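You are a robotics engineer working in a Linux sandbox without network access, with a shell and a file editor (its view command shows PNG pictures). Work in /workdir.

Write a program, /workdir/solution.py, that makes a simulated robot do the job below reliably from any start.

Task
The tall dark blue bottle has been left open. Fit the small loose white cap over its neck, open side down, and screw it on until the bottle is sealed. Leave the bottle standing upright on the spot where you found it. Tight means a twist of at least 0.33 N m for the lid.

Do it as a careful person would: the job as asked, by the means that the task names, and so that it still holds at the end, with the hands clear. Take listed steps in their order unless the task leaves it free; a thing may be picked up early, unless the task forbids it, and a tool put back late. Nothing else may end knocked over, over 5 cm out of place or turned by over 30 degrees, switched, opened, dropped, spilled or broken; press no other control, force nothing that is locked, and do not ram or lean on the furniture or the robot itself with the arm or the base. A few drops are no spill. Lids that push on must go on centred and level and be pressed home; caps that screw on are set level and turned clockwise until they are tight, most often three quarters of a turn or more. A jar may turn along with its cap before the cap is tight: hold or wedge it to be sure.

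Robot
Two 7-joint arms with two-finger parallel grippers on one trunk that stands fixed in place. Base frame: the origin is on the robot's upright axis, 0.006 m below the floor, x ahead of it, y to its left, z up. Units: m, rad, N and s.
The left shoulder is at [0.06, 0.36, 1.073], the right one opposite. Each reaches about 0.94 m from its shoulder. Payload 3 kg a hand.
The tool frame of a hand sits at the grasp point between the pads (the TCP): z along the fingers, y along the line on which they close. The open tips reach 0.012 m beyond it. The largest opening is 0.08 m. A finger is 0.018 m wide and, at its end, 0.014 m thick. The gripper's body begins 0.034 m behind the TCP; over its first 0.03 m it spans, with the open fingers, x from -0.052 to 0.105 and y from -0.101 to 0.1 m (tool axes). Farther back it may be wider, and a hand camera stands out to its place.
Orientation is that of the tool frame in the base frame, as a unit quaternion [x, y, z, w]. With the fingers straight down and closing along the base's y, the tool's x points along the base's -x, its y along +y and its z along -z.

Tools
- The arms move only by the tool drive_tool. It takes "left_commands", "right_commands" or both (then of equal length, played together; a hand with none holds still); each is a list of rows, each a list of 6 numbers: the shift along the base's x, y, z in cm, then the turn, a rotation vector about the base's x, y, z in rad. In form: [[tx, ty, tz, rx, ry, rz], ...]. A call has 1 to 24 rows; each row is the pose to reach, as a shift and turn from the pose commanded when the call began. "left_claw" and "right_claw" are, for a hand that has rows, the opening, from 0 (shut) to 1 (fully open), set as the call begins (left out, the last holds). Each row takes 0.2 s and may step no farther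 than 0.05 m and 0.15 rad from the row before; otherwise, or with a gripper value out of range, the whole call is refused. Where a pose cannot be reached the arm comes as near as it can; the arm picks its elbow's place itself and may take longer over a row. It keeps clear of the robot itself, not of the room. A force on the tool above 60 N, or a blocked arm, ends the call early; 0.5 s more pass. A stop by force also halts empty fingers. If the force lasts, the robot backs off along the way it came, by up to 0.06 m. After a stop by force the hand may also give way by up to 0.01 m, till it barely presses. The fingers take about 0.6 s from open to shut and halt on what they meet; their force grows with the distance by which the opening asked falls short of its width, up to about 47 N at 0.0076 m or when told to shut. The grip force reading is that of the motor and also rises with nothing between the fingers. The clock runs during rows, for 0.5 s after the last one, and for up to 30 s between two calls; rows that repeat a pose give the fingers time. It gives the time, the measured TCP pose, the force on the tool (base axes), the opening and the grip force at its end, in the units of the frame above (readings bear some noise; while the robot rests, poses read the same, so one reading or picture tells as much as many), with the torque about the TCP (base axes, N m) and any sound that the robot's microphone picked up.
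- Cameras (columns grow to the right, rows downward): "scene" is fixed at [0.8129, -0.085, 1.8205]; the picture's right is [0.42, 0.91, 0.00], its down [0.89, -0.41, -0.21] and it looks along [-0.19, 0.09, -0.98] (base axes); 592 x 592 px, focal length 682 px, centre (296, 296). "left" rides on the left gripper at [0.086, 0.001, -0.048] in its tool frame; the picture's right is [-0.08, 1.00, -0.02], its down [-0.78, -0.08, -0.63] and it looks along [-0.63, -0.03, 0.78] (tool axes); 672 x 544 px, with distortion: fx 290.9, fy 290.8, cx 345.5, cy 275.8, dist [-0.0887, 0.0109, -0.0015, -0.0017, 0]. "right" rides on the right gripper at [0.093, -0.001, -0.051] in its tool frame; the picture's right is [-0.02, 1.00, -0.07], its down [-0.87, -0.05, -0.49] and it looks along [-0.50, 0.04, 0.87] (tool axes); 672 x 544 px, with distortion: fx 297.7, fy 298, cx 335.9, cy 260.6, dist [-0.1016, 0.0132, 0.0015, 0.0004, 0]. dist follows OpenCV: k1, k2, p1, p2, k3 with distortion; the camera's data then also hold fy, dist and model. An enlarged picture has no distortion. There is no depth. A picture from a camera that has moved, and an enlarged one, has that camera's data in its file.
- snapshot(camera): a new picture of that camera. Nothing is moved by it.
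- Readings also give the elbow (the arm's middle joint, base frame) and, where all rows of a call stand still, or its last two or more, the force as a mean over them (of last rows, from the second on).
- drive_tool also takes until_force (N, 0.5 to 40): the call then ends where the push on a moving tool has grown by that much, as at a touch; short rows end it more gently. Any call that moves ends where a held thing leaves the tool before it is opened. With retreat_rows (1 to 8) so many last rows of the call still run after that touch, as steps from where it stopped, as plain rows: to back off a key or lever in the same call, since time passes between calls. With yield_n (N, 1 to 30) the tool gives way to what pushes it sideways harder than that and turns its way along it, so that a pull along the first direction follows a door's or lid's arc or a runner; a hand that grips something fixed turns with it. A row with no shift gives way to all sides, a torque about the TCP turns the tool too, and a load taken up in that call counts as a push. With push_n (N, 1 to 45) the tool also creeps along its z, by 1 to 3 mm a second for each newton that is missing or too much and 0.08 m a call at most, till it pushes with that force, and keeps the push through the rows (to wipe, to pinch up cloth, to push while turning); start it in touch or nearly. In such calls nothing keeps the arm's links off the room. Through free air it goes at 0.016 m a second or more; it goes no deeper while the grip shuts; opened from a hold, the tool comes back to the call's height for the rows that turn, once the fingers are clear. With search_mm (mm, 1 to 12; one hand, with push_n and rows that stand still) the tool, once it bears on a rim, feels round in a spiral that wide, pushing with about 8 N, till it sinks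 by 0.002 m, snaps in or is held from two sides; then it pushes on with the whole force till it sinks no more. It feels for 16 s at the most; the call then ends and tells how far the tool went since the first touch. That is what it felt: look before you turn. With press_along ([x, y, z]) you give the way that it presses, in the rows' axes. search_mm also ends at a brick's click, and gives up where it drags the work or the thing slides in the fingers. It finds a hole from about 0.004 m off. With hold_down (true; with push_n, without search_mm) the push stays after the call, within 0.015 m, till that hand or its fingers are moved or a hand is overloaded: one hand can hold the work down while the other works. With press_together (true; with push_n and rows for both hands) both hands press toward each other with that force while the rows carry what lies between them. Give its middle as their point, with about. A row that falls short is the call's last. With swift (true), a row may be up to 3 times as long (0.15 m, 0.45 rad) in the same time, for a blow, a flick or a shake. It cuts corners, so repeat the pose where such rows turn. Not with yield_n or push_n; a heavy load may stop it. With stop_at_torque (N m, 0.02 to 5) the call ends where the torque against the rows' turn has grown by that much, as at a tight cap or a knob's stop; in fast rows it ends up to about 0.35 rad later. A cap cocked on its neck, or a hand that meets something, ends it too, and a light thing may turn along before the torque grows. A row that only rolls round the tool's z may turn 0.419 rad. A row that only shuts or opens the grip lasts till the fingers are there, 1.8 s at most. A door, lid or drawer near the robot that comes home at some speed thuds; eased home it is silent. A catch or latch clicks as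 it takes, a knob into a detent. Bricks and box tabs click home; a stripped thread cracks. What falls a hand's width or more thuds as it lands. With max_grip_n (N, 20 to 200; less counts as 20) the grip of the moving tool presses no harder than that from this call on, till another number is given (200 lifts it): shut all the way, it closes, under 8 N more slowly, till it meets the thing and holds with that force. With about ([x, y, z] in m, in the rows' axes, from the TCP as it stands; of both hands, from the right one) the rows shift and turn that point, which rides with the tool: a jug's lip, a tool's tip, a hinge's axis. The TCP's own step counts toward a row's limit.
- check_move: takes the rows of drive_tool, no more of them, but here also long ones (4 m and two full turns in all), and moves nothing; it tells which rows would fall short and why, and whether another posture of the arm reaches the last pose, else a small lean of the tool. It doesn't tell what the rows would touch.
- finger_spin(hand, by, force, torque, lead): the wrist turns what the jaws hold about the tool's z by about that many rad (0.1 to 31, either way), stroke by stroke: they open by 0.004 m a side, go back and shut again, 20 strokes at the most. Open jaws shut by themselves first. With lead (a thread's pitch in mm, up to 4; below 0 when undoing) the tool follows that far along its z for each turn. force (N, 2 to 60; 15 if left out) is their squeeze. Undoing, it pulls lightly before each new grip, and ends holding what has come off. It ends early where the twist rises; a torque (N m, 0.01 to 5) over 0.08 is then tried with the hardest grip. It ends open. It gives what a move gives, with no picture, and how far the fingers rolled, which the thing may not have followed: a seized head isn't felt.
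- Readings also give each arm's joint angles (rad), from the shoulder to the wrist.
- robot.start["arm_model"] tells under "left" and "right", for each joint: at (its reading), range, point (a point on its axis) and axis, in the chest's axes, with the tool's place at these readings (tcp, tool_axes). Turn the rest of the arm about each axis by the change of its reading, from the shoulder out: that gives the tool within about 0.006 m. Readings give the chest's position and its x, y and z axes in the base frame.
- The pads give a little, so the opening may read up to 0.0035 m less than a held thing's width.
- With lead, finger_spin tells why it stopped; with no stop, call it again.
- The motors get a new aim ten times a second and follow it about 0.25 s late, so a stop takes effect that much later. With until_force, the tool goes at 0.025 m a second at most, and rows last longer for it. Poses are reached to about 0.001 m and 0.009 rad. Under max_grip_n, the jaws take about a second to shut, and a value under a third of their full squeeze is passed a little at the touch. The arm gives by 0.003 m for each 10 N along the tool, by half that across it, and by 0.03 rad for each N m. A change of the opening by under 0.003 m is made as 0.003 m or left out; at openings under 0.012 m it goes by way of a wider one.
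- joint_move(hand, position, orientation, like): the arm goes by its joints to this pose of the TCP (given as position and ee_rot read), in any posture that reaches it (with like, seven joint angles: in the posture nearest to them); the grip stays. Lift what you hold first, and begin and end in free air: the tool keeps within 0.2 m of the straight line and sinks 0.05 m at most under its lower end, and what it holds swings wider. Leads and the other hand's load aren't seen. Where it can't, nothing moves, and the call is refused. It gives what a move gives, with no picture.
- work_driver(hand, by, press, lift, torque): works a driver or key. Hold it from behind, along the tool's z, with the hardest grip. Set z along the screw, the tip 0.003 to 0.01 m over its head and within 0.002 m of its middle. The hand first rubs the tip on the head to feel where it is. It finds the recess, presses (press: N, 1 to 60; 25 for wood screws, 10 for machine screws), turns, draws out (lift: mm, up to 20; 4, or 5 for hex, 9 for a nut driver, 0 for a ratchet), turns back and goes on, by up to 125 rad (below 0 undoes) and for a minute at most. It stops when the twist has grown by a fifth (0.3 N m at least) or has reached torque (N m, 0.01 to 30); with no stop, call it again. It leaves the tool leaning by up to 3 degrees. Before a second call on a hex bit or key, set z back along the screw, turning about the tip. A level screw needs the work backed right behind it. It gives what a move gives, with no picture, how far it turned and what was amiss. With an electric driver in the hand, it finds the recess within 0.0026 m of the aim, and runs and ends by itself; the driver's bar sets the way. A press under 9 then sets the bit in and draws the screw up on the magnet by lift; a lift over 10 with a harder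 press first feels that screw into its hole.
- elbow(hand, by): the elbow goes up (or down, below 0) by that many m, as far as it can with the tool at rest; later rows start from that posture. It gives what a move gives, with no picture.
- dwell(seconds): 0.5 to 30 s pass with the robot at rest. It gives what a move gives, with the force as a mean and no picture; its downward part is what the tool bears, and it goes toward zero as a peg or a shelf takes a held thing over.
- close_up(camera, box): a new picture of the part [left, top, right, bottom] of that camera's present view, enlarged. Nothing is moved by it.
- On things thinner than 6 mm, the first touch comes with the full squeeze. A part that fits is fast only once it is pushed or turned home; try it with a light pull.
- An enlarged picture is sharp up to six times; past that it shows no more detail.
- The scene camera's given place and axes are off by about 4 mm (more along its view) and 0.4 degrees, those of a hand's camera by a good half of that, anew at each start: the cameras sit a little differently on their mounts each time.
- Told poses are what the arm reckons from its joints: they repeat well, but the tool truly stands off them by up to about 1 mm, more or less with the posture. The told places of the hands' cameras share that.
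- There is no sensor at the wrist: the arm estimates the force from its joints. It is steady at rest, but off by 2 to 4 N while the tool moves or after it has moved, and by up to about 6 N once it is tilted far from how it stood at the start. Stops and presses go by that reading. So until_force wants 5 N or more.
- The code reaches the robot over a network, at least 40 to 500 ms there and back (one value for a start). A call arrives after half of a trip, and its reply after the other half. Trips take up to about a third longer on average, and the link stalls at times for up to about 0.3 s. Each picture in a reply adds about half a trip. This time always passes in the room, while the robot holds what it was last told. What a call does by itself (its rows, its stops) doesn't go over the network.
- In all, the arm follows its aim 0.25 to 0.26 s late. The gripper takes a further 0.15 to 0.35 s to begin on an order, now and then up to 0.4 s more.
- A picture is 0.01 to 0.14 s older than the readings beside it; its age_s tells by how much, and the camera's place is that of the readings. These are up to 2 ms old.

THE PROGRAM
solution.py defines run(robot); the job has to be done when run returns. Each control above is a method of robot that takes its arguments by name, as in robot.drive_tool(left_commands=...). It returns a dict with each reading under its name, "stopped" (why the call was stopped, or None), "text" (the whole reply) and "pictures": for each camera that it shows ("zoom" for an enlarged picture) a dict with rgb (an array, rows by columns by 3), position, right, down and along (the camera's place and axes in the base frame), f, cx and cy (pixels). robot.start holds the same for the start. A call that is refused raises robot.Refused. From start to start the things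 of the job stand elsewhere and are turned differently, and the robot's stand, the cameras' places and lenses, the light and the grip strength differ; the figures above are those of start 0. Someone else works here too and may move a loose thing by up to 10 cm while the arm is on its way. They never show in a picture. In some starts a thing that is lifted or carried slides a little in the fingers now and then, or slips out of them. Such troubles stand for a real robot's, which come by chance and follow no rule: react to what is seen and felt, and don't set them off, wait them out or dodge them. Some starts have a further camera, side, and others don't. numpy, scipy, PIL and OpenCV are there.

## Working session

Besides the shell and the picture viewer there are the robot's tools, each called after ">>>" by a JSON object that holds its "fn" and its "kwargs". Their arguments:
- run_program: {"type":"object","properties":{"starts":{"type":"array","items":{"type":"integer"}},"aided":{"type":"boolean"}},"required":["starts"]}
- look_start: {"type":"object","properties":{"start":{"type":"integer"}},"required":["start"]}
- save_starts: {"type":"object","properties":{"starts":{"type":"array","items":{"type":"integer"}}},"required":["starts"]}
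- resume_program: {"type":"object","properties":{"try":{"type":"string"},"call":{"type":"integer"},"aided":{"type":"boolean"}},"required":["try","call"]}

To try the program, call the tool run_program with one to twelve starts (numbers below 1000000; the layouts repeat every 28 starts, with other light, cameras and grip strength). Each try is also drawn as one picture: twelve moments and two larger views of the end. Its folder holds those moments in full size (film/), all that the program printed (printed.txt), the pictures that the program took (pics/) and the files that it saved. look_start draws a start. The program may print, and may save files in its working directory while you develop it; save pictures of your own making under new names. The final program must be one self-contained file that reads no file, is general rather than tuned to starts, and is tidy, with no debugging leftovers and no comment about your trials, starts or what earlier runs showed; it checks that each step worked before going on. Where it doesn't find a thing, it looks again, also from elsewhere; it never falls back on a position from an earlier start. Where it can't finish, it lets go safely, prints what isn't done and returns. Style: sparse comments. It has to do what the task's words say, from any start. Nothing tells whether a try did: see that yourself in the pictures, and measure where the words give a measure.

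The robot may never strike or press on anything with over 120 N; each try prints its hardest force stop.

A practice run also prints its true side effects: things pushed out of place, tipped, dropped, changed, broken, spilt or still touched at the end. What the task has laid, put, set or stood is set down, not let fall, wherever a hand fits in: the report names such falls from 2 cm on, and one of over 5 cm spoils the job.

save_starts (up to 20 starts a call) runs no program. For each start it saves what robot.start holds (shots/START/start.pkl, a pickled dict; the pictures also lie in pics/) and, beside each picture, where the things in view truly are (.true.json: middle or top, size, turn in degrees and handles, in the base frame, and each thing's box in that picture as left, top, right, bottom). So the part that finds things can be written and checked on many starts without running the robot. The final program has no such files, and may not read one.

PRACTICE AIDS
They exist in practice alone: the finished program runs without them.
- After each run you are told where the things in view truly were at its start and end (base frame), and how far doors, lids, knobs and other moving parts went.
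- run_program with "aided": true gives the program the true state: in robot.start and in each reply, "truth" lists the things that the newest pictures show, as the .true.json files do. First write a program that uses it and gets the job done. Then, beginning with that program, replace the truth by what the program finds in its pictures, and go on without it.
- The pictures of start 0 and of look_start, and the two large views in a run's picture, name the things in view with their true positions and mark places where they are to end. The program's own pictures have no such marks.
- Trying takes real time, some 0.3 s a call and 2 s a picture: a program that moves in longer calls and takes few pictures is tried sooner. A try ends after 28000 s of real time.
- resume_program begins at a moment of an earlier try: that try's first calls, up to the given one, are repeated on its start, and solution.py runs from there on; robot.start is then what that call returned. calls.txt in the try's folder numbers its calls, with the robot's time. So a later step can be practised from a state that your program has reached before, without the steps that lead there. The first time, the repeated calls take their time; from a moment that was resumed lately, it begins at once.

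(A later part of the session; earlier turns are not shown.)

View /workdir/runs/030_start1076/film.png

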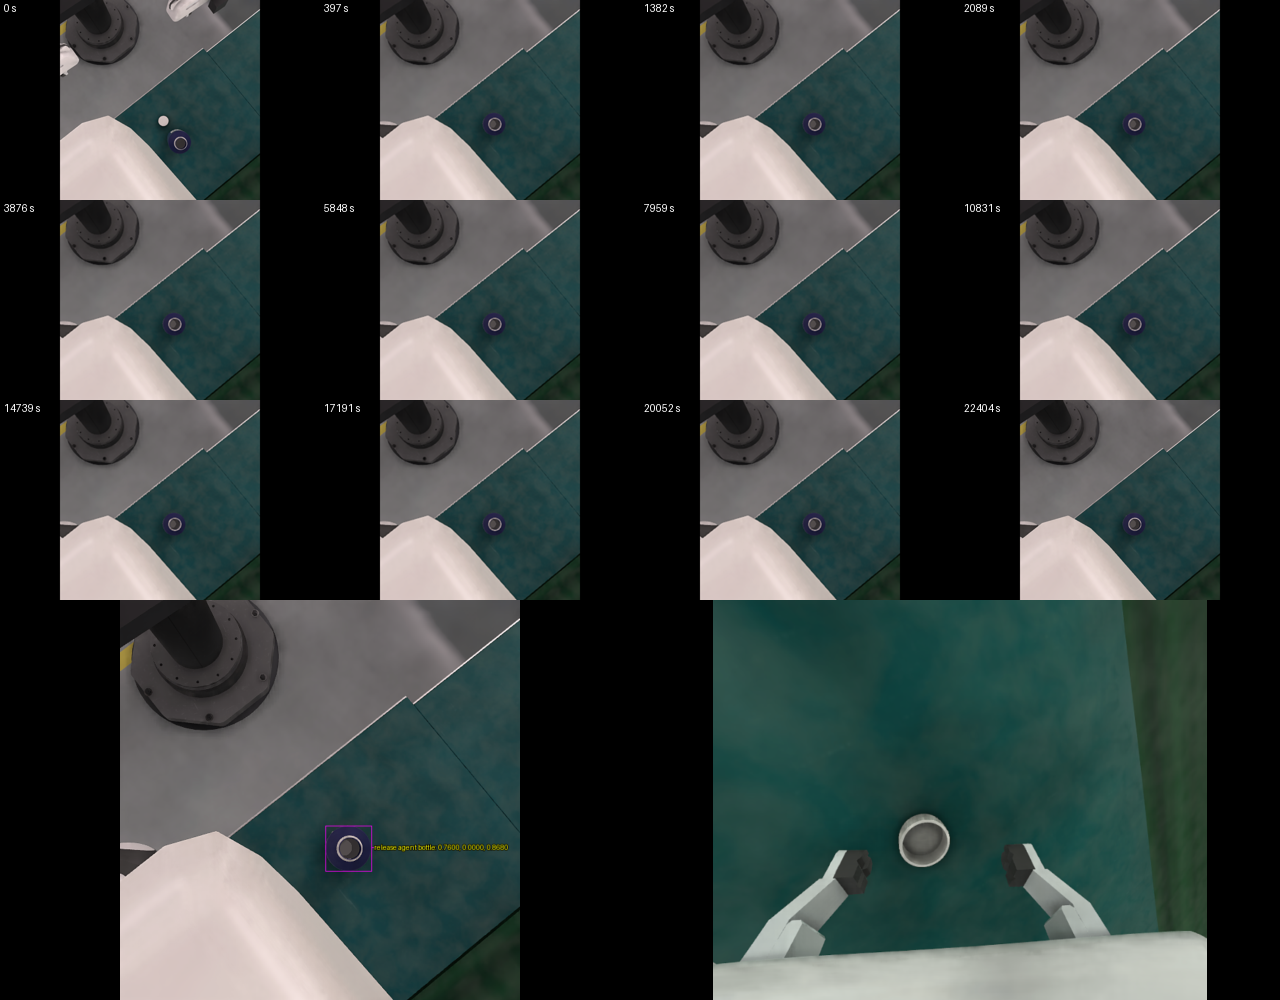

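```bash
cd /workdir/dev; cat p_job.py
```

```text
POSTURE_DOWN = [0.2, -0.2, 0.1, 2.0, 0.0, 1.35, 0.3]
POSTURE_LEVEL = [-0.9, 0.8, 1.2, 2.2, 2.4, 0.7, -0.4]
WIDE, AROUND_CAP = 0.08, 0.056
LIGHT_GRIP, HARD_GRIP = 20, 200
SEATED, SCREWED_DOWN = 0.0065, 0.0105  # how deep the cap sits on the neck
LEVEL, HANGING = 0.06, 0.22  # how far it leans there
TWIST_AIM, TWIST_LEAST = 0.68, 0.46  # 0.33 N m is asked for, and the arms read a twist to about 0.1 N m
ROUNDS = 24

Seat = namedtuple("Seat", "middle depth lean lean_yaw")


class Job:
    def __init__(self, robot):
        self.rig = Rig(robot)
        self.bench = Bench()
        self.bench_z = self.foot = self.cap = self.mouth = self.home = None
        self.bottle_turn = 0.0
        self.cap_size = 1.0
        self.failed_surveys = 0
        self.upturned = self.on_neck = self.sealed = False
        self.holds = dict.fromkeys(HANDS)

    # Moving

    def is_level(self, hand):
        return self.rig.axes(hand)[2, 2] > -0.5

    def go(self, hand, place, axes=None, **options):
        for _ in range(2):
            stopped = self.rig.move(hand, place, axes, **options)
            miss = np.linalg.norm(self.rig.place(hand) - place)
            if stopped or miss < 0.0016:
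                break
        if stopped or miss > 0.008:
            raise Setback(f"the {hand} hand did not get there: {stopped or 'out of reach'}")

    def rest(self, hand, level, swing=0.0):
        """Takes an empty hand up and back to where it overlooks the bench."""
        rig, shoulder = self.rig, SHOULDER[hand]
        toward = rig.robot.start[hand + "_position"] if self.foot is None else self.foot
        yaw = bearing(toward - shoulder) + swing
        out = heading(yaw + 0.15 * SIDE[hand])
        poses = {False: (shoulder + 0.46 * out + 0.11 * UP, pointing_down(yaw)),
                 True: (shoulder + 0.56 * out + 0.10 * UP, pointing_level(yaw - 0.3 * SIDE[hand]))}
        rig.move(hand, *poses[self.is_level(hand)])
        if level != self.is_level(hand):
            rig.change_posture(hand, *poses[level], POSTURE_LEVEL if level else POSTURE_DOWN)

    def overhead(self, hand, place, axes):
        """The point over place that clears the bottle, drawn in as far as the arm needs."""
        point = np.r_[place[:2], self.bench_z + CLEAR_HEIGHT]
        while spare_reach(hand, point, axes[:, 2]) < 0.012:
            point -= 0.003 * heading(bearing(point - SHOULDER[hand]))
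        return point

    def rise(self, hand):
        rig = self.rig
        if self.bench_z is not None and rig.place(hand)[2] < self.bench_z + CLEAR_HEIGHT - 0.01:
            self.go(hand, rig.place(hand) + 0.025 * UP, speed=0.04)
            self.go(hand, self.overhead(hand, rig.place(hand), rig.axes(hand)), speed=0.1)

    def in_the_way(self, hand):
        return obstacles(self.foot, OTHER[hand] if self.holds[OTHER[hand]] == "bottle" else None)

    # Looking

    def recognise(self, views, with_cap):
        """Finds the bottle, the cap and the bench in views from afar; tells whether it did."""
        z, z_spread = (BENCH_GUESS, 0.012) if self.bench_z is None else (self.bench_z, 0.001)
        cap, certainty, names = loose_caps(views, z)
        if certainty > 0.7:
            names = HANDS if set(HANDS) <= set(names) else names
            cap = fit_white([views[name] for name in names], cap_shape, np.r_[cap, 0, 0, 1],
                            [0.01, 0.01, z_spread, FIXED, FIXED, 0.05], (0.012, 0.006, 0.003))[0][:3]
        if self.bench_z is None and certainty > 1.2:
            z, z_spread = cap[2] - CAP_H / 2, FIXED
        foot, share = fit_bottle(views.values(), spot_bottle(views.values(), z)[0], z_spread)
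        print("recognise", foot, share, cap, certainty, names)  #DBG
        if share < 0.6:
            return False
        self.bench_z = foot[2] if self.bench_z is None else self.bench_z
        self.foot = np.r_[foot[:2], self.bench_z]
        self.bench.add([views[hand] for hand in HANDS], self.bench_z)
        self.on_neck = self.sealed or (certainty < 1.2 and any(shows_cap_on(v, self.foot) for v in views.values()))
        self.cap = None if self.on_neck else cap
        return self.on_neck or certainty > 0.7 or not with_cap

    def survey(self, with_cap):
        if self.rig.now is self.rig.robot.start and self.recognise(self.rig.look_round(), with_cap):
            self.stand_back()
            return
        for swing in (0.0, 0.3, -0.3, -0.6, 0.6):
            for hand in sorted(HANDS, key=lambda hand: -swing * SIDE[hand]):
                self.rest(hand, False, swing)
            if self.recognise(self.rig.look_round(), with_cap):
                return
        self.failed_surveys += 1
        raise Setback("the upright bottle and its cap were not both seen")

    def check_places(self):
        """Makes sure that no camera shows the bottle or the loose cap at a new place."""
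        views = self.rig.look_round()
        if self.cap is not None:
            cap, certainty, _ = loose_caps(views, self.bench_z)
            print("check cap", cap, certainty, _)  #DBG
            if certainty > 0.9 and apart(cap, self.cap) > 0.03:
                raise Setback("the cap has been moved")
        if "bottle" not in self.holds.values():
            foot, share = fit_bottle(views.values(), spot_bottle(views.values(), self.bench_z)[0])
            print("check bottle", foot, share)  #DBG
            if share > 0.7 and apart(foot, self.foot) > 0.02:
                raise Setback("the bottle has been moved")

    def sight_bottle(self, hand, allowed):
        """Refines the bottle's place from this hand's camera."""
        foot, share = fit_bottle([self.rig.look(hand)], self.foot)
        print("sight bottle", foot, share)  #DBG
        if share < 0.7 or apart(foot, self.foot) > allowed:
            raise Setback("the bottle is not where it was seen")
        self.foot = np.r_[foot[:2], self.bench_z]

    def sight_cap(self, hand, earlier=()):
        """Refines the place of the cap on the bench; returns the views that agree on it."""
        view = self.rig.look(hand)
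        spread = [0.008, 0.008, 0.002, FIXED, FIXED, 0.01]
        cap, share = fit_white([view], cap_shape, np.r_[self.cap, 0, 0, self.cap_size], spread, (0.01, 0.004, 0.002))
        print("sight cap", cap, share)  #DBG
        if share < 0.8:
            middle, axis, share_on_edge = fit_cap_on_edge(view, self.cap, self.bench_z)
            print("NOTE edge", share, middle, axis, share_on_edge)  #DBG
            if share_on_edge > 0.8:
                self.topple_cap(hand, middle, axis)
                raise Setback("the cap stood on its edge")
        if share < 0.55:
            raise Setback("the cap is not where it was seen")
        views = [*earlier, view] if apart(cap[:3], self.cap) < 0.002 else [view]
        if len(views) > 1:
            cap, _ = fit_white(views, cap_shape, np.r_[cap[:5], 1], spread, (0.002, 0.001))
            self.cap_size, self.bench_z = cap[5], cap[2] - cap[5] * CAP_H / 2
            self.foot = np.r_[self.foot[:2], self.bench_z]
            print("  joint", cap, _)  #DBG
        self.cap = cap[:3]
        return views

    def sight_held_cap(self, hand, view):
        """The middle of the held cap's rim and the cap's axis."""
        fingers = self.rig.axes(hand)[:, 2]
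        guess = np.r_[self.rig.place(hand) + CAP_DEPTH * fingers, np.cross(fingers, UP)[:2], self.cap_size]
        cap, share = fit_white([view], cap_shape, guess, [0.004] * 3 + [0.1, 0.1, FIXED], (0.007, 0.003, 0.001))
        print("held cap", (cap[:3] - self.rig.place(hand)) @ self.rig.axes(hand) * 1000, np.degrees(cap[3:5]), share)  #DBG
        if share < 0.5:
            raise Setback("the cap does not sit well in the fingers")
        axis = turn([cap[3], cap[4], 0]) @ UP
        return cap[:3] - CAP_H / 2 * axis, axis

    def sight_mouth(self, view, reach):
        guess = np.r_[self.mouth[:2], self.bench_z + BOTTLE_H, 0, 0, self.cap_size]
        mouth, share = fit_white([view], collar_shape, guess, [reach, reach, 0.001, FIXED, FIXED, 0.015],
                                 (reach, reach / 2, 0.002, 0.001))
        print("mouth", mouth, share)  #DBG
        if share < 0.5:
            raise Setback("the bottle's neck is not where it should be")
        self.mouth = mouth[:3]

    def sight_seat(self, hand):
        view = self.rig.look(hand)
        cap, share = fit_cap_on_neck(view, self.mouth, self.cap_size)
        if share < 0.7 or np.hypot(cap[3], cap[4]) > LEVEL: print("NOTE wide", cap, share)  #DBG
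        if share < 0.42:
            raise Setback("the cap is not seen on the neck")
        mouth, _ = fit_white([view], lambda eye: collar_shape(eye)[:1], np.r_[cap[:2], self.mouth[2], 0, 0, 1],
                             [FIXED, FIXED, 0.003, FIXED, FIXED, FIXED], (0.002, 0.001))
        print("seat", cap, share, mouth[2], _, "depth", mouth[2] - cap[2] + CAP_H / 2)  #DBG
        return Seat(cap[:3], mouth[2] - cap[2] + CAP_H / 2, np.hypot(cap[3], cap[4]), bearing(cap[3:5]) - np.pi / 2)

    # The bottle

    def bottle_pose(self, foot, yaw, back=0.0, up=0.0):
        place = np.r_[foot[:2], self.bench_z + HOLD_HEIGHT + up] - (HOLD_DEPTH + back) * heading(yaw)
        return place, pointing_level(yaw)

    def clasp_bottle(self, hand):
        self.rig.grip(hand, 0, HARD_GRIP)
        if not self.rig.grips(hand, BOTTLE_R):
            raise Setback("the fingers missed the bottle")

    def take_bottle(self, hand):
        self.rest(hand, level=True)
        yaw = hold_yaw(hand, self.foot)
        for back, up, allowed in ((0.12, 0.17, 0.025), (0.10, 0.0, 0.015), (0.056, 0.0, 0.008)):
            self.go(hand, *self.bottle_pose(self.foot, yaw, back, up))
            self.sight_bottle(hand, allowed)
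        self.holds[hand] = "bottle"
        self.go(hand, *self.bottle_pose(self.foot, yaw, 0.04), speed=0.04)
        self.go(hand, *self.bottle_pose(self.foot, yaw), speed=0.03)
        self.clasp_bottle(hand)
        if self.home is None:
            self.home = self.foot

    def foot_in_hand(self, hand):
        return np.r_[(self.rig.place(hand) + HOLD_DEPTH * self.rig.axes(hand)[:, 2])[:2], self.bench_z]

    def stand_bottle(self, hand):
        """Sets the bottle down, opens the fingers and follows it until it leans on no part of the hand."""
        rig = self.rig
        held = rig.grips(hand, BOTTLE_R)
        if held and rig.place(hand)[2] > self.bench_z + HOLD_HEIGHT + 0.003:
            rig.touch_down(hand, self.bench_z + HOLD_HEIGHT)
        if rig.opening(hand) < WIDE - 0.003:
            rig.grip(hand, WIDE)
        for _ in range(5 if held else 0):
            expected = self.foot_in_hand(hand) + HOLD_HEIGHT * UP
            waist, share = fit_bottle_in_hand(rig.look(hand), expected)
            print("NOTE in hand" if apart(waist, expected) >= 0.0033 or share < 0.25 else "in hand", (waist - expected) @ rig.axes(hand) * 1000, share)  #DBG
            if share < 0.25 or apart(waist, expected) < 0.0033:
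                break
            rig.move(hand, rig.place(hand) + waist - expected, speed=0.01)

    def carry_bottle(self, hand, spot, yaw):
        """Carries the bottle upright, just over the bench, and stands it on the spot between the open fingers."""
        rig = self.rig
        if self.cap is not None:
            self.check_places()
        for _ in range(6):
            before = bearing(rig.axes(hand)[:, 2])
            stopped = (rig.move(hand, rig.place(hand) + CARRY_HEIGHT * UP, speed=0.02)
                       or rig.move(hand, *self.bottle_pose(spot, yaw, up=CARRY_HEIGHT), 0.025, 0.15, until_force=8))
            if stopped: print("NOTE carry", stopped)  #DBG
            self.stand_bottle(hand)
            now = bearing(rig.axes(hand)[:, 2])
            self.bottle_turn += now - before
            self.foot = self.foot_in_hand(hand)
            if apart(self.foot, spot) < 0.007:
                return
            self.go(hand, *self.bottle_pose(self.foot, now), speed=0.03)
            self.clasp_bottle(hand)
        raise Setback("the bottle could not be carried there")

    def leave_bottle(self, hand):
        rig = self.rig
        self.stand_bottle(hand)
        rig.move(hand, rig.place(hand) - 0.08 * heading(bearing(rig.axes(hand)[:, 2])), speed=0.04)
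        self.holds[hand] = None
        self.withdraw(hand)

    def withdraw(self, hand):
        rig = self.rig
        if rig.opening(hand) < WIDE - 0.003:
            rig.grip(hand, WIDE)
        if not self.is_level(hand):
            self.rise(hand)
        elif rig.place(hand)[2] < self.bench_z + BOTTLE_H:
            rig.move(hand, rig.place(hand) - 0.02 * rig.axes(hand)[:, 2] + 0.22 * UP)
        self.rest(hand, self.is_level(hand))

    # The cap

    def pinch_cap(self, hand, force=LIGHT_GRIP):
        self.rig.grip(hand, 0, force)
        if not self.rig.grips(hand, CAP_R):
            raise Setback("the fingers missed the cap")

    def take_cap(self, hand, may_lean):
        rig = self.rig
        pick = choose_pick(hand, self.cap, self.in_the_way(hand), may_lean)
        if pick is None:
            raise Setback("there is no room to take the cap")
        axes = pointing_down(*pick)
        if self.is_level(hand):
            self.rest(hand, level=False)
        self.go(hand, self.overhead(hand, self.cap, axes), axes)
        if "bottle" not in self.holds.values():
            self.check_places()
        self.sight_cap(hand)
        views = ()
        for height, speed, opening in ((0.11, 0.15, WIDE), (0.035, 0.1, WIDE), (0.0, 0.03, AROUND_CAP)):
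            self.go(hand, self.cap - CAP_DEPTH * axes[:, 2] + height * UP, axes, speed=speed, claw=opening)
            views = self.sight_cap(hand, views)
        if shows_hollow(views[-1], self.cap) != self.upturned:
            self.upturned = not self.upturned
            raise Setback("the cap lies the other way up")
        place = self.cap - CAP_DEPTH * axes[:, 2]
        if np.linalg.norm(place - rig.place(hand)) > 0.0012:
            self.go(hand, place, axes, speed=0.01)
        self.pinch_cap(hand)
        self.holds[hand] = "cap"

    def lay_cap(self, hand):
        """Lays the held cap on the bench: right below if it is low, or else at a free place."""
        rig = self.rig
        if rig.place(hand)[2] > self.bench_z + 0.03:
            spot = spot_for_cap(hand, self.bench, self.foot, self.in_the_way(hand))
            axes = pointing_down(bearing(spot - SHOULDER[hand]))
            self.rise(hand)
            self.go(hand, self.overhead(hand, spot, axes), axes, speed=0.1)
            self.go(hand, spot + (CAP_DEPTH + 0.018) * UP, axes, speed=0.1)
        rig.touch_down(hand, self.bench_z + CAP_H / 2 + CAP_DEPTH)
        rig.grip(hand, WIDE)
        self.holds[hand] = None

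    def shift_cap(self, hand, spot):
        rig = self.rig
        self.take_cap(hand, may_lean=True)
        self.go(hand, rig.place(hand) + 0.008 * UP, speed=0.03)
        self.go(hand, rig.place(hand) + (spot - self.cap) * [1, 1, 0], speed=0.08)
        self.lay_cap(hand)
        self.cap = spot

    def topple_cap(self, hand, middle, axis):
        """Nudges a cap that stands on its edge over with the shut fingertips."""
        axis = axis if axis @ (middle - self.foot) > 0 else -axis
        beside = middle + 0.035 * axis + CAP_R * UP
        self.go(hand, beside + 0.05 * UP)
        self.rig.grip(hand, 0, LIGHT_GRIP)
        self.go(hand, beside, speed=0.04)
        self.go(hand, beside - 0.04 * axis, speed=0.015)

    def rock_cap(self, hand, yaw, depth, lean, heights):
        """Pinches the cap with the hand leaning one way, and sets it down with the hand leaning the other."""
        def pose(height, lean):
            axes = pointing_down(yaw, lean)
            return np.r_[self.cap[:2], self.bench_z + height] - depth * axes[:, 2], axes

        self.go(hand, *pose(heights[0], ROCK_FROM), speed=0.03, claw=AROUND_CAP)
        self.pinch_cap(hand)
        self.go(hand, *pose(0.028, ROCK_FROM), speed=0.03)
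        self.go(hand, *pose(0.028, lean))
        self.rig.move(hand, *pose(heights[1], lean), speed=0.008, until_force=8)
        self.rig.grip(hand, AROUND_CAP)

    def turn_cap_over(self, hand):
        """Rocks the upturned cap onto its edge, and from there onto its open side."""
        yaw = rocking_yaw(hand, self.cap, self.foot)
        for axes in (self.rig.axes(hand), pointing_down(bearing(self.cap - SHOULDER[hand])), pointing_down(yaw)):
            self.go(hand, self.cap + 0.045 * UP, axes, speed=0.05)
        self.sight_cap(hand)
        self.rock_cap(hand, yaw, 0.009, ROCK_TO, (CAP_H / 2, CAP_R))
        self.rig.look_round()  #DBG
        self.rock_cap(hand, yaw, 0.004, -0.8, (CAP_R, 0.013))
        self.rig.look_round()  #DBG
        self.upturned = False

    def seat_cap(self, hand):
        """Lines the held cap up with the neck by sight and lowers it on."""
        rig = self.rig
        axes = pointing_down(bearing(self.mouth - SHOULDER[hand]))
        self.rise(hand)
        self.go(hand, self.mouth + 0.052 * UP, axes, speed=0.1)
        touching = False
        for attempt in range(14):
            view = rig.look(hand)
            rim, axis = self.sight_held_cap(hand, view)
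            self.sight_mouth(view, 0.003 if attempt else 0.008)
            mouth = self.mouth
            if touching:
                mouth = view.place + (mouth - view.place) * (rim - view.place)[2] / (mouth - view.place)[2]
            print("miss", (mouth - rim) * 1000, touching)  #DBG
            lean = np.cross(axis, UP)
            askew = np.linalg.norm(lean) > 0.035
            righting = turn(lean * askew)
            axes = righting @ axes
            target = mouth + righting @ (rig.place(hand) - rim)
            if touching:
                self.go(hand, rig.place(hand) + 0.002 * UP, speed=0.01)
            if touching or askew or attempt == 0 or apart(mouth, rim) > 0.0004:
                self.go(hand, target + (0.002 if touching else 0.005) * UP, axes, speed=0.04)
                if not touching and attempt < 3:
                    continue
            rig.move(hand, target - 0.014 * UP, speed=0.006, until_force=6)
            if not rig.grips(hand, CAP_R):
                raise Setback("the cap slipped out of the fingers")
            if attempt in (7, 11) and target[2] - rig.place(hand)[2] < SEATED:
                rig.drive(hand, np.zeros((3, 6)), push_n=8, search_mm=3)
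            print("sunk", round(target[2] - rig.place(hand)[2], 4), attempt)  #DBG
            if target[2] - rig.place(hand)[2] > SEATED:
                self.holds[hand], self.cap = None, None
                return
            touching = True
        raise Setback("the cap does not go over the neck")

    def unseat_cap(self, hand):
        """Backs a cap that sits wrongly off the thread, and lifts it unless that has levelled it."""
        rig = self.rig
        seat = self.sight_seat(hand)
        if seat.lean < HANGING and seat.depth > 0.004:
            rig.call("finger_spin", hand=hand, by=-7.0, force=LIGHT_GRIP, lead=-3.8, torque=1.5)
            if rig.grips(hand, CAP_R):
                self.holds[hand] = "cap"
                return
            seat = self.sight_seat(hand)
            if seat.lean < LEVEL and seat.depth > SEATED:
                return
        ahead = bearing(seat.middle - SHOULDER[hand])
        yaw = ahead + np.arctan(np.tan(seat.lean_yaw - ahead))
        self.go(hand, seat.middle + 0.005 * UP, pointing_down(yaw), speed=0.02, claw=WIDE)
        self.pinch_cap(hand)
        if rig.move(hand, rig.place(hand) + 0.018 * UP, speed=0.01, until_force=12):
            raise Setback("the cap is stuck askew")
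        self.holds[hand] = "cap"
        if seat.lean > HANGING:
            raise Setback("the cap hung on the neck and has to be taken anew")

    def regrasp(self, hand, place, roll):
        """Opens the fingers, rolls them back round the seated cap and looks at it."""
        self.rig.grip(hand, AROUND_CAP)
        self.go(hand, place, pointing_down(bearing(place - SHOULDER[hand]) + roll), spin=0.7)
        return self.sight_seat(hand)

    def stroke(self, hand, force, rows, steps, limit, **options):
        """Turns the cap clockwise in steps until both arms together read the limit; returns the twists."""
        rig = self.rig

        def twist():
            return (rig.twist(hand) - rig.twist(OTHER[hand])) / 2

        idle, twists = twist(), []
        self.pinch_cap(hand, force)
        while len(twists) < steps and max(twists, default=0) < limit:
            stopped = rig.drive(hand, np.outer(rows, [0, 0, 0, 0, 0, -1]), **options)
            if stopped:
                raise Setback(f"the turn was stopped: {stopped}")
            twists.append(twist() - idle)
        print("NOTE stroke" if force > 20 else "stroke", force, np.round(twists, 2), "idle", round(idle, 2))  #DBG
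        return twists

    def screw_cap(self, hand, cap):
        """Runs the cap down lightly and then tightens it; tells whether it went on level and all the way."""
        resists = False
        for count in range(12):
            cap, depth, lean, _ = self.regrasp(hand, cap + CAP_DEPTH * UP, 0.3 if resists else 1.0)
            if depth < SEATED or lean > LEVEL:
                return False
            if not resists:
                twists = self.stroke(hand, LIGHT_GRIP, [0.125, 0.25, 0.375, 0.5, 0.5], 4, 0.28, push_n=5)
                resists = twists[-1] >= 0.28 or count >= 3
                cap[2] -= 0.0003 * len(twists)
                continue
            twists = self.stroke(hand, HARD_GRIP, [0.007, 0.015, 0.015, 0.015], 24, TWIST_AIM)
            if twists[-1] >= TWIST_AIM or np.mean(twists[-8:]) >= TWIST_LEAST:
                self.rig.grip(hand, AROUND_CAP)
                _, depth, lean, _ = self.sight_seat(hand)
                self.sealed = depth > SCREWED_DOWN and lean < LEVEL
                print("NOTE depth", round(depth * 1000, 1), "lean", round(np.degrees(lean), 1))  #DBG
                return self.sealed
            resists = False
        return False

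    # The whole job

    def cap_bottle(self, hand):
        """Puts the cap on and tightens it while the other hand holds the bottle."""
        self.mouth = self.foot_in_hand(OTHER[hand]) + BOTTLE_H * UP
        if self.on_neck:
            self.rest(hand, level=False)
            self.go(hand, self.mouth + 0.06 * UP, pointing_down(bearing(self.mouth - SHOULDER[hand])), speed=0.1)
            self.go(hand, self.mouth + 0.008 * UP, speed=0.03)
            if self.sight_seat(hand).lean > HANGING:
                self.unseat_cap(hand)
        else:
            self.take_cap(hand, may_lean=False)
        for _ in range(3):
            if self.holds[hand]:
                self.seat_cap(hand)
            if self.screw_cap(hand, self.mouth + (CAP_H / 2 - 0.0095) * UP):
                self.withdraw(hand)
                return
            self.unseat_cap(hand)
        raise Setback("the cap does not run down the thread")

    def close_bottle(self):
        """One round of work: makes room if that is needed, or else caps the bottle."""
        plan = plan_work(self.bench, self.foot, self.cap, self.upturned)
        print(plan)  #DBG
        capper, mover, holder = plan.capper, plan.mover, OTHER[plan.capper]
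        if plan.side_spot is not None:
            self.take_bottle(mover)
            self.carry_bottle(mover, plan.side_spot, hold_yaw(mover, plan.side_spot))
        elif plan.cap_spot is not None:
            self.shift_cap(capper, plan.cap_spot)
            if self.upturned:
                self.turn_cap_over(capper)
        else:
            if apart(plan.work_spot, self.foot) > 0:
                self.take_bottle(mover)
                self.carry_bottle(mover, plan.work_spot, hold_yaw(mover, plan.work_spot))
                if mover == holder:
                    self.go(holder, *self.bottle_pose(self.foot, hold_yaw(holder, self.foot)), speed=0.03)
                    self.clasp_bottle(holder)
                else:
                    self.leave_bottle(mover)
            if not self.holds[holder]:
                self.take_bottle(holder)
            self.cap_bottle(capper)

    def return_bottle(self):
        holder = next((hand for hand in HANDS if self.holds[hand]), None)
        mover = max(HANDS, key=lambda hand: (
            min(spare_for_bottle(hand, self.home), spare_for_bottle(hand, self.foot), 0.016), hand == holder))
        if mover != holder:
            self.stand_back()
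            self.take_bottle(mover)
        as_found = bearing(self.rig.axes(mover)[:, 2]) - self.bottle_turn
        self.carry_bottle(mover, self.home, nearest_hold_yaw(mover, self.home, as_found))

    def stand_back(self):
        """Sets down whatever is held and takes both hands clear."""
        for hand in sorted(HANDS, key=self.is_level):
            if self.holds[hand] == "bottle":
                self.leave_bottle(hand)
                continue
            if self.holds[hand] == "cap" and self.rig.grips(hand, CAP_R):
                self.lay_cap(hand)
            self.holds[hand] = None
            self.withdraw(hand)

    def advance(self, capping):
        """Looks at how things stand and does the next part of the job; tells whether nothing was left to do."""
        self.survey(capping)
        if capping and not self.sealed:
            self.close_bottle()
        elif self.home is None or apart(self.foot, self.home) < 0.015:
            return True
        if (self.sealed or not capping) and apart(self.foot, self.home) > 0.004:
            self.return_bottle()
        return False

    def attempt(self, step, **arguments):
        try:
            return step(**arguments) is not False
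        except (Setback, self.rig.robot.Refused, ValueError) as setback:
            print("Setback:", setback)
            if isinstance(setback, ValueError): import traceback; print("NOTE", traceback.format_exc())  #DBG
            self.rig.look_round()  #DBG
            return False

    def let_go(self):
        return any(self.attempt(self.stand_back) for _ in range(4))


def run(robot):
    job = Job(robot)
    for rounds_left in range(ROUNDS, 0, -1):
        in_place = job.attempt(job.advance, capping=rounds_left > 3 and job.failed_surveys < 3)
        if in_place or not job.let_go():
            break
    if not job.sealed:
        print("Not done: the bottle is not sealed.")
    if not in_place:
        print("Not done: the bottle was not seen standing on its spot with the hands clear.")
    if job.sealed and in_place:
        print("Done: the cap is tight and the bottle stands where it was found.")
```

```bash
cd /workdir/dev; cat p_plan.py; grep -n "while" p_*.py
```

```text
SIDE = {"left": 1, "right": -1}
OTHER = {"left": "right", "right": "left"}
SHOULDER = {hand: np.array([0.06, 0.36 * side, 1.073]) for hand, side in SIDE.items()}
ARM_SPAN, WRIST_BACK, WRIST_ASIDE = 0.719, 0.207, 0.088
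HOLD_HEIGHT, HOLD_DEPTH = 0.10, 0.0045  # TCP above the bench; bottle's axis ahead of the TCP
CARRY_HEIGHT = 0.014
CAP_DEPTH = 0.007  # cap's middle ahead of the TCP
ROCK_FROM, ROCK_TO = 0.45, -1.05  # the leans between which a hand at the cap clears the bench
CLEAR_HEIGHT = 0.32  # a TCP this far above the bench passes over the bottle

# Discs that cover the bottle and the arm that holds it: ahead, aside, radius.
HOLDER_DISCS = np.array([
    [0, 0, 0.036], [-0.015, 0.045, 0.025], [-0.015, -0.045, 0.025], [-0.067, 0.07, 0.042],
    [-0.067, -0.07, 0.042], [-0.13, 0, 0.08], [-0.22, 0, 0.11], [-0.33, 0, 0.12]])

Plan = namedtuple("Plan", "cost capper mover work_spot cap_spot side_spot", defaults=(None, None))


def spare_reach(hand, place, fingers):
    """How much the arm could still stretch with the TCP at place and the fingers pointing that way."""
    v = place - WRIST_BACK * fingers - SHOULDER[hand]
    along = np.sum(v * fingers, -1)
    across = np.sqrt(np.maximum(np.sum(v * v, -1) - along ** 2, 0))
    return ARM_SPAN - np.hypot(along, across - WRIST_ASIDE)


def hold_yaw(hand, foot):
    return bearing(foot - SHOULDER[hand]) - 0.3 * SIDE[hand]


def spare_for_bottle(hand, foot):
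    spare = spare_reach(hand, foot + HOLD_HEIGHT * UP, heading(hold_yaw(hand, foot)))
    return np.minimum(spare, apart(foot, SHOULDER[hand]) - 0.52)


def nearest_hold_yaw(hand, foot, wanted):
    yaws = hold_yaw(hand, foot) + np.linspace(-0.25, 0.25, 51)
    spare = spare_reach(hand, foot + HOLD_HEIGHT * UP, heading(yaws))
    return min(yaws[spare >= min(0.015, spare.max())], key=lambda yaw: abs(yaw - wanted))


def spare_from_above(hand, place):
    return np.minimum(spare_reach(hand, place, -UP), apart(place, SHOULDER[hand]) - 0.30)


def off_route(point, start, end):
    way, offset = (end - start)[..., :2], (point - start)[..., :2]
    part = np.clip(np.sum(way * offset, -1) / (np.sum(way * way, -1) + 1e-12), 0, 1)
    return apart(offset, part[..., None] * way)


def obstacles(foot, holder=None):
    if holder is None:
        return [(foot, HOLDER_DISCS[0, 2])]
    yaw = hold_yaw(holder, foot)
    return [(foot + a * heading(yaw) + b * heading(yaw + np.pi / 2), r) for a, b, r in HOLDER_DISCS]


def room_for_hand(hand, cap, yaw, discs):
    """The least gap between the discs and a hand that points down at the cap."""
    back = heading(bearing(SHOULDER[hand] - cap))
    gaps = [1.0]
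    for middle, radius in discs:
        x, y = (np.sum((cap - middle) * heading(yaw + a), -1) for a in (0, np.pi / 2))
        body = np.hypot(np.maximum(np.abs(x) - 0.052, 0), np.maximum(np.abs(y) - 0.102, 0))
        camera = np.hypot(x - 0.09, y) - 0.032
        wrist = [apart(cap + d * back, middle) - r for d, r in ((0, 0.075), (0.1, 0.125), (0.2, 0.12))]
        gaps += [gap - radius for gap in (body, camera, *wrist)]
    return np.min(np.broadcast_arrays(*gaps), axis=0)


def choose_pick(hand, cap, discs, may_lean):
    """Yaw and lean for taking the cap off the bench, or None."""
    ahead = bearing(cap - SHOULDER[hand])
    options = [(ahead + SIDE[hand] * a, 0.0) for a in np.arange(-1.6, 1.61, 0.2)]
    if may_lean:
        options += [(ahead, 0.18), (ahead, 0.35), (ahead - SIDE[hand] * np.pi, -0.6)]
    scored = []
    for yaw, lean in options:
        room = room_for_hand(hand, cap, yaw, discs)
        if room > 0.008 and spare_reach(hand, cap, pointing_down(yaw, lean)[:, 2]) > 0.012:
            scored.append((min(room, 0.06) - 0.01 * abs(yaw - ahead) - abs(lean), yaw, lean))
    return max(scored)[1:] if scored else None


def bottle_mover(foot, preferred):
    """The hand that can take the bottle at this place."""
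    if spare_for_bottle(preferred, foot) > 0.016:
        return preferred
    return max(HANDS, key=lambda hand: spare_for_bottle(hand, foot))


def passes_cap(cap, foot, spots):
    return off_route(cap, foot, spots) > min(0.075, apart(cap, foot) - 0.001)


def cheapest(spots, cost, allowed):
    cost = np.where(allowed, cost, np.inf)
    return spots[np.argmin(cost)], cost.min()


def handy_for_cap(hand, places, discs):
    room = room_for_hand(hand, places, bearing(places - SHOULDER[hand]), discs)
    return (room > 0.045) & (spare_from_above(hand, places) > 0.05)


def spot_for_cap(hand, bench, foot, discs):
    """A free place on the bench where this hand can lay the cap."""
    spots = bench.spots(foot[2] + CAP_H / 2, 0.04)
    cost = 0.3 * apart(spots, foot) - np.minimum(bench.margin(spots), 0.14)
    spot, least = cheapest(spots, cost, handy_for_cap(hand, spots, discs))
    if not np.isfinite(least):
        raise Setback("there is no place to lay the cap")
    return spot


def rocking_yaw(hand, cap, foot):
    """The hand dips sideways, away from the bottle."""
    ahead = bearing(cap - SHOULDER[hand])
    return ahead + np.where(ahead > bearing(foot - SHOULDER[hand]), np.pi / 2, -np.pi / 2)


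def room_to_rock(hand, cap, foot):
    fingers = np.sin(ROCK_TO) * heading(rocking_yaw(hand, cap, foot)) - np.cos(ROCK_TO) * UP
    return np.minimum(off_route(foot, SHOULDER[hand], cap) - 0.24, spare_reach(hand, cap, fingers) - 0.015)


def plans_for(capper, bench, foot, cap, upturned):
    """Ways to a work spot that both arms reach: directly, with the cap put aside, or with the bottle first."""
    holder = OTHER[capper]
    mover = bottle_mover(foot, holder)
    spots = np.vstack([foot, bench.spots(foot[2], 0.07)])
    travel = apart(spots, foot)
    inland = np.minimum(bench.margin(spots), 0.14)
    above = spare_from_above(capper, spots + (BOTTLE_H + 0.05) * UP)
    beside = np.minimum(spare_for_bottle(holder, spots), spare_for_bottle(mover, spots))
    reached = (above > 0.014) & (beside > 0.022)
    cost = (0.6 * travel + 0.06 * (travel > 0) + 0.15 * (mover != holder) - inland
            - 2 * np.minimum(above, 0.035) - 2 * np.minimum(beside, 0.045))
    work_spot, base = cheapest(spots, cost, reached)
    if cap is None:
        yield Plan(base, capper, mover, work_spot)
        return

    ahead = bearing(cap - SHOULDER[capper])
    room = np.max([room_for_hand(capper, cap, ahead + a, obstacles(spots, holder))
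                   for a in np.arange(-1.6, 1.61, 0.4)], 0)
    if spare_reach(capper, cap, -UP) > 0.02 and not upturned:
        spot, direct = cheapest(spots, cost, reached & (room > 0.025) & passes_cap(cap, foot, spots))
        yield Plan(direct, capper, mover, spot)

    places = spots + (cap[2] - foot[2]) * UP
    handy = handy_for_cap(capper, places, obstacles(work_spot, holder)) & (off_route(places, foot, work_spot) > 0.1)
    effort = base + 0.2 + 0.4 * apart(places, cap) - inland
    parts = np.linspace(0, 1, 11)
    pick = choose_pick(capper, cap, obstacles(foot), True)
    if pick:
        room = np.min([room_for_hand(capper, cap + p * (places - cap), pick[0], obstacles(foot)) - 0.02 * p
                       for p in parts], 0)
        allowed = handy & (room > 0.014) & (not upturned or room_to_rock(capper, places, foot) > 0)
        place, total = cheapest(places, effort + 0.3 * abs(pick[1]), allowed)
        yield Plan(total, capper, mover, work_spot, place)
    pick = choose_pick(capper, cap, [], True)
    if pick:
        allowed = handy & (not upturned or room_to_rock(capper, places, work_spot) > 0.01)
        place, total = cheapest(places, effort + 0.3 * abs(pick[1]), allowed)
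        room = np.min([room_for_hand(capper, cap + p * (place - cap), pick[0], obstacles(spots)) for p in parts], 0)
        allowed = (room > 0.045) & (spare_for_bottle(mover, spots) > 0.035) & passes_cap(cap, foot, spots)
        allowed &= not upturned or room_to_rock(capper, place, spots) > 0.01
        spot, total = cheapest(spots, total + 0.25 + 0.6 * (travel + apart(spots, work_spot)) - inland, allowed)
        yield Plan(total, capper, mover, work_spot, place, spot)


def plan_work(bench, foot, cap, upturned):
    plans = [p for hand in HANDS for p in plans_for(hand, bench, foot, cap, upturned) if np.isfinite(p.cost)]
    if not plans:
        raise Setback("the arms cannot reach the bottle and the cap")
    return min(plans, key=lambda p: p.cost)
p_job.py:55:        while spare_reach(hand, point, axes[:, 2]) < 0.012:
p_job.py:421:        while len(twists) < steps and max(twists, default=0) < limit:
p_job.py:454:        """Puts the cap on and tightens it while the other hand holds the bottle."""
p_motion.py:67:        while True:
```

```bash
cd /workdir; sed -n 160,195p runs/030_start1076/calls.txt | tr '\n' ';'; echo; for f in 203_right 205_right 207_right 210_right; do cat runs/030_start1076/pics/$f.json | tr -d ' \n' | cut -c1-400; echo; done; cat dev/ed.py
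```

```text
160 300.7 s drive_tool;161 305.3 s drive_tool;162 306.7 s drive_tool;163 308.0 s drive_tool;164 308.3 s snapshot;165 308.7 s snapshot;166 309.1 s snapshot;167 314.9 s drive_tool;168 319.5 s drive_tool;169 319.7 s snapshot;170 320.1 s snapshot;171 320.5 s snapshot;172 321.5 s snapshot;173 324.3 s drive_tool;174 324.6 s snapshot;175 326.8 s drive_tool;176 327.0 s snapshot;177 329.9 s drive_tool;178 331.2 s drive_tool;179 331.5 s snapshot;180 333.5 s drive_tool;181 335.1 s drive_tool;182 338.8 s drive_tool;183 340.4 s drive_tool;184 342.0 s drive_tool;185 344.7 s drive_tool;186 347.7 s drive_tool;187 350.1 s drive_tool;188 352.0 s drive_tool;189 355.6 s drive_tool;190 356.8 s drive_tool;191 357.9 s drive_tool;192 359.4 s drive_tool;193 360.5 s drive_tool;194 361.7 s drive_tool;195 362.9 s drive_tool;
{"position":[0.9488,-0.1806,1.1546],"right":[0.1814,-0.9821,0.0512],"down":[-0.9831,-0.1798,0.0341],"along":[-0.0244,-0.0565,-0.9981],"f":232.2,"cx":322.9,"cy":263.0,"fy":232.6,"dist":[-0.0313,0.008,0.0005,0.001,0],"model":"radial","age_s":0.04}

{"position":[0.9472,-0.1796,0.9619],"right":[0.1735,-0.9835,0.0516],"down":[-0.9845,-0.1718,0.035],"along":[-0.0255,-0.0569,-0.998],"f":232.2,"cx":322.9,"cy":263.0,"fy":232.6,"dist":[-0.0313,0.008,0.0005,0.001,0],"model":"radial","age_s":0.022}

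{"position":[0.9467,-0.18,0.8872],"right":[0.1725,-0.9833,0.0576],"down":[-0.9849,-0.171,0.0284],"along":[-0.0181,-0.0616,-0.9979],"f":232.2,"cx":322.9,"cy":263.0,"fy":232.6,"dist":[-0.0313,0.008,0.0005,0.001,0],"model":"radial","age_s":0.03}

{"position":[0.9472,-0.1797,0.8512],"right":[0.1793,-0.9822,0.0545],"down":[-0.9836,-0.1778,0.0309],"along":[-0.0207,-0.0593,-0.998],"f":232.2,"cx":322.9,"cy":263.0,"fy":232.6,"dist":[-0.0313,0.008,0.0005,0.001,0],"model":"radial","age_s":0.027}

def sub(p,*pairs):
    p='/workdir/dev/'+p; s=open(p).read()
    for a,b in pairs:
        if isinstance(a,tuple):
            i=s.index(a[0]); j=s.index(a[1],i); s=s[:i]+b+s[j:]
        else:
            assert s.count(a)==1,(a,s.count(a))
            s=s.replace(a,b)
    open(p,'w').write(s)
```

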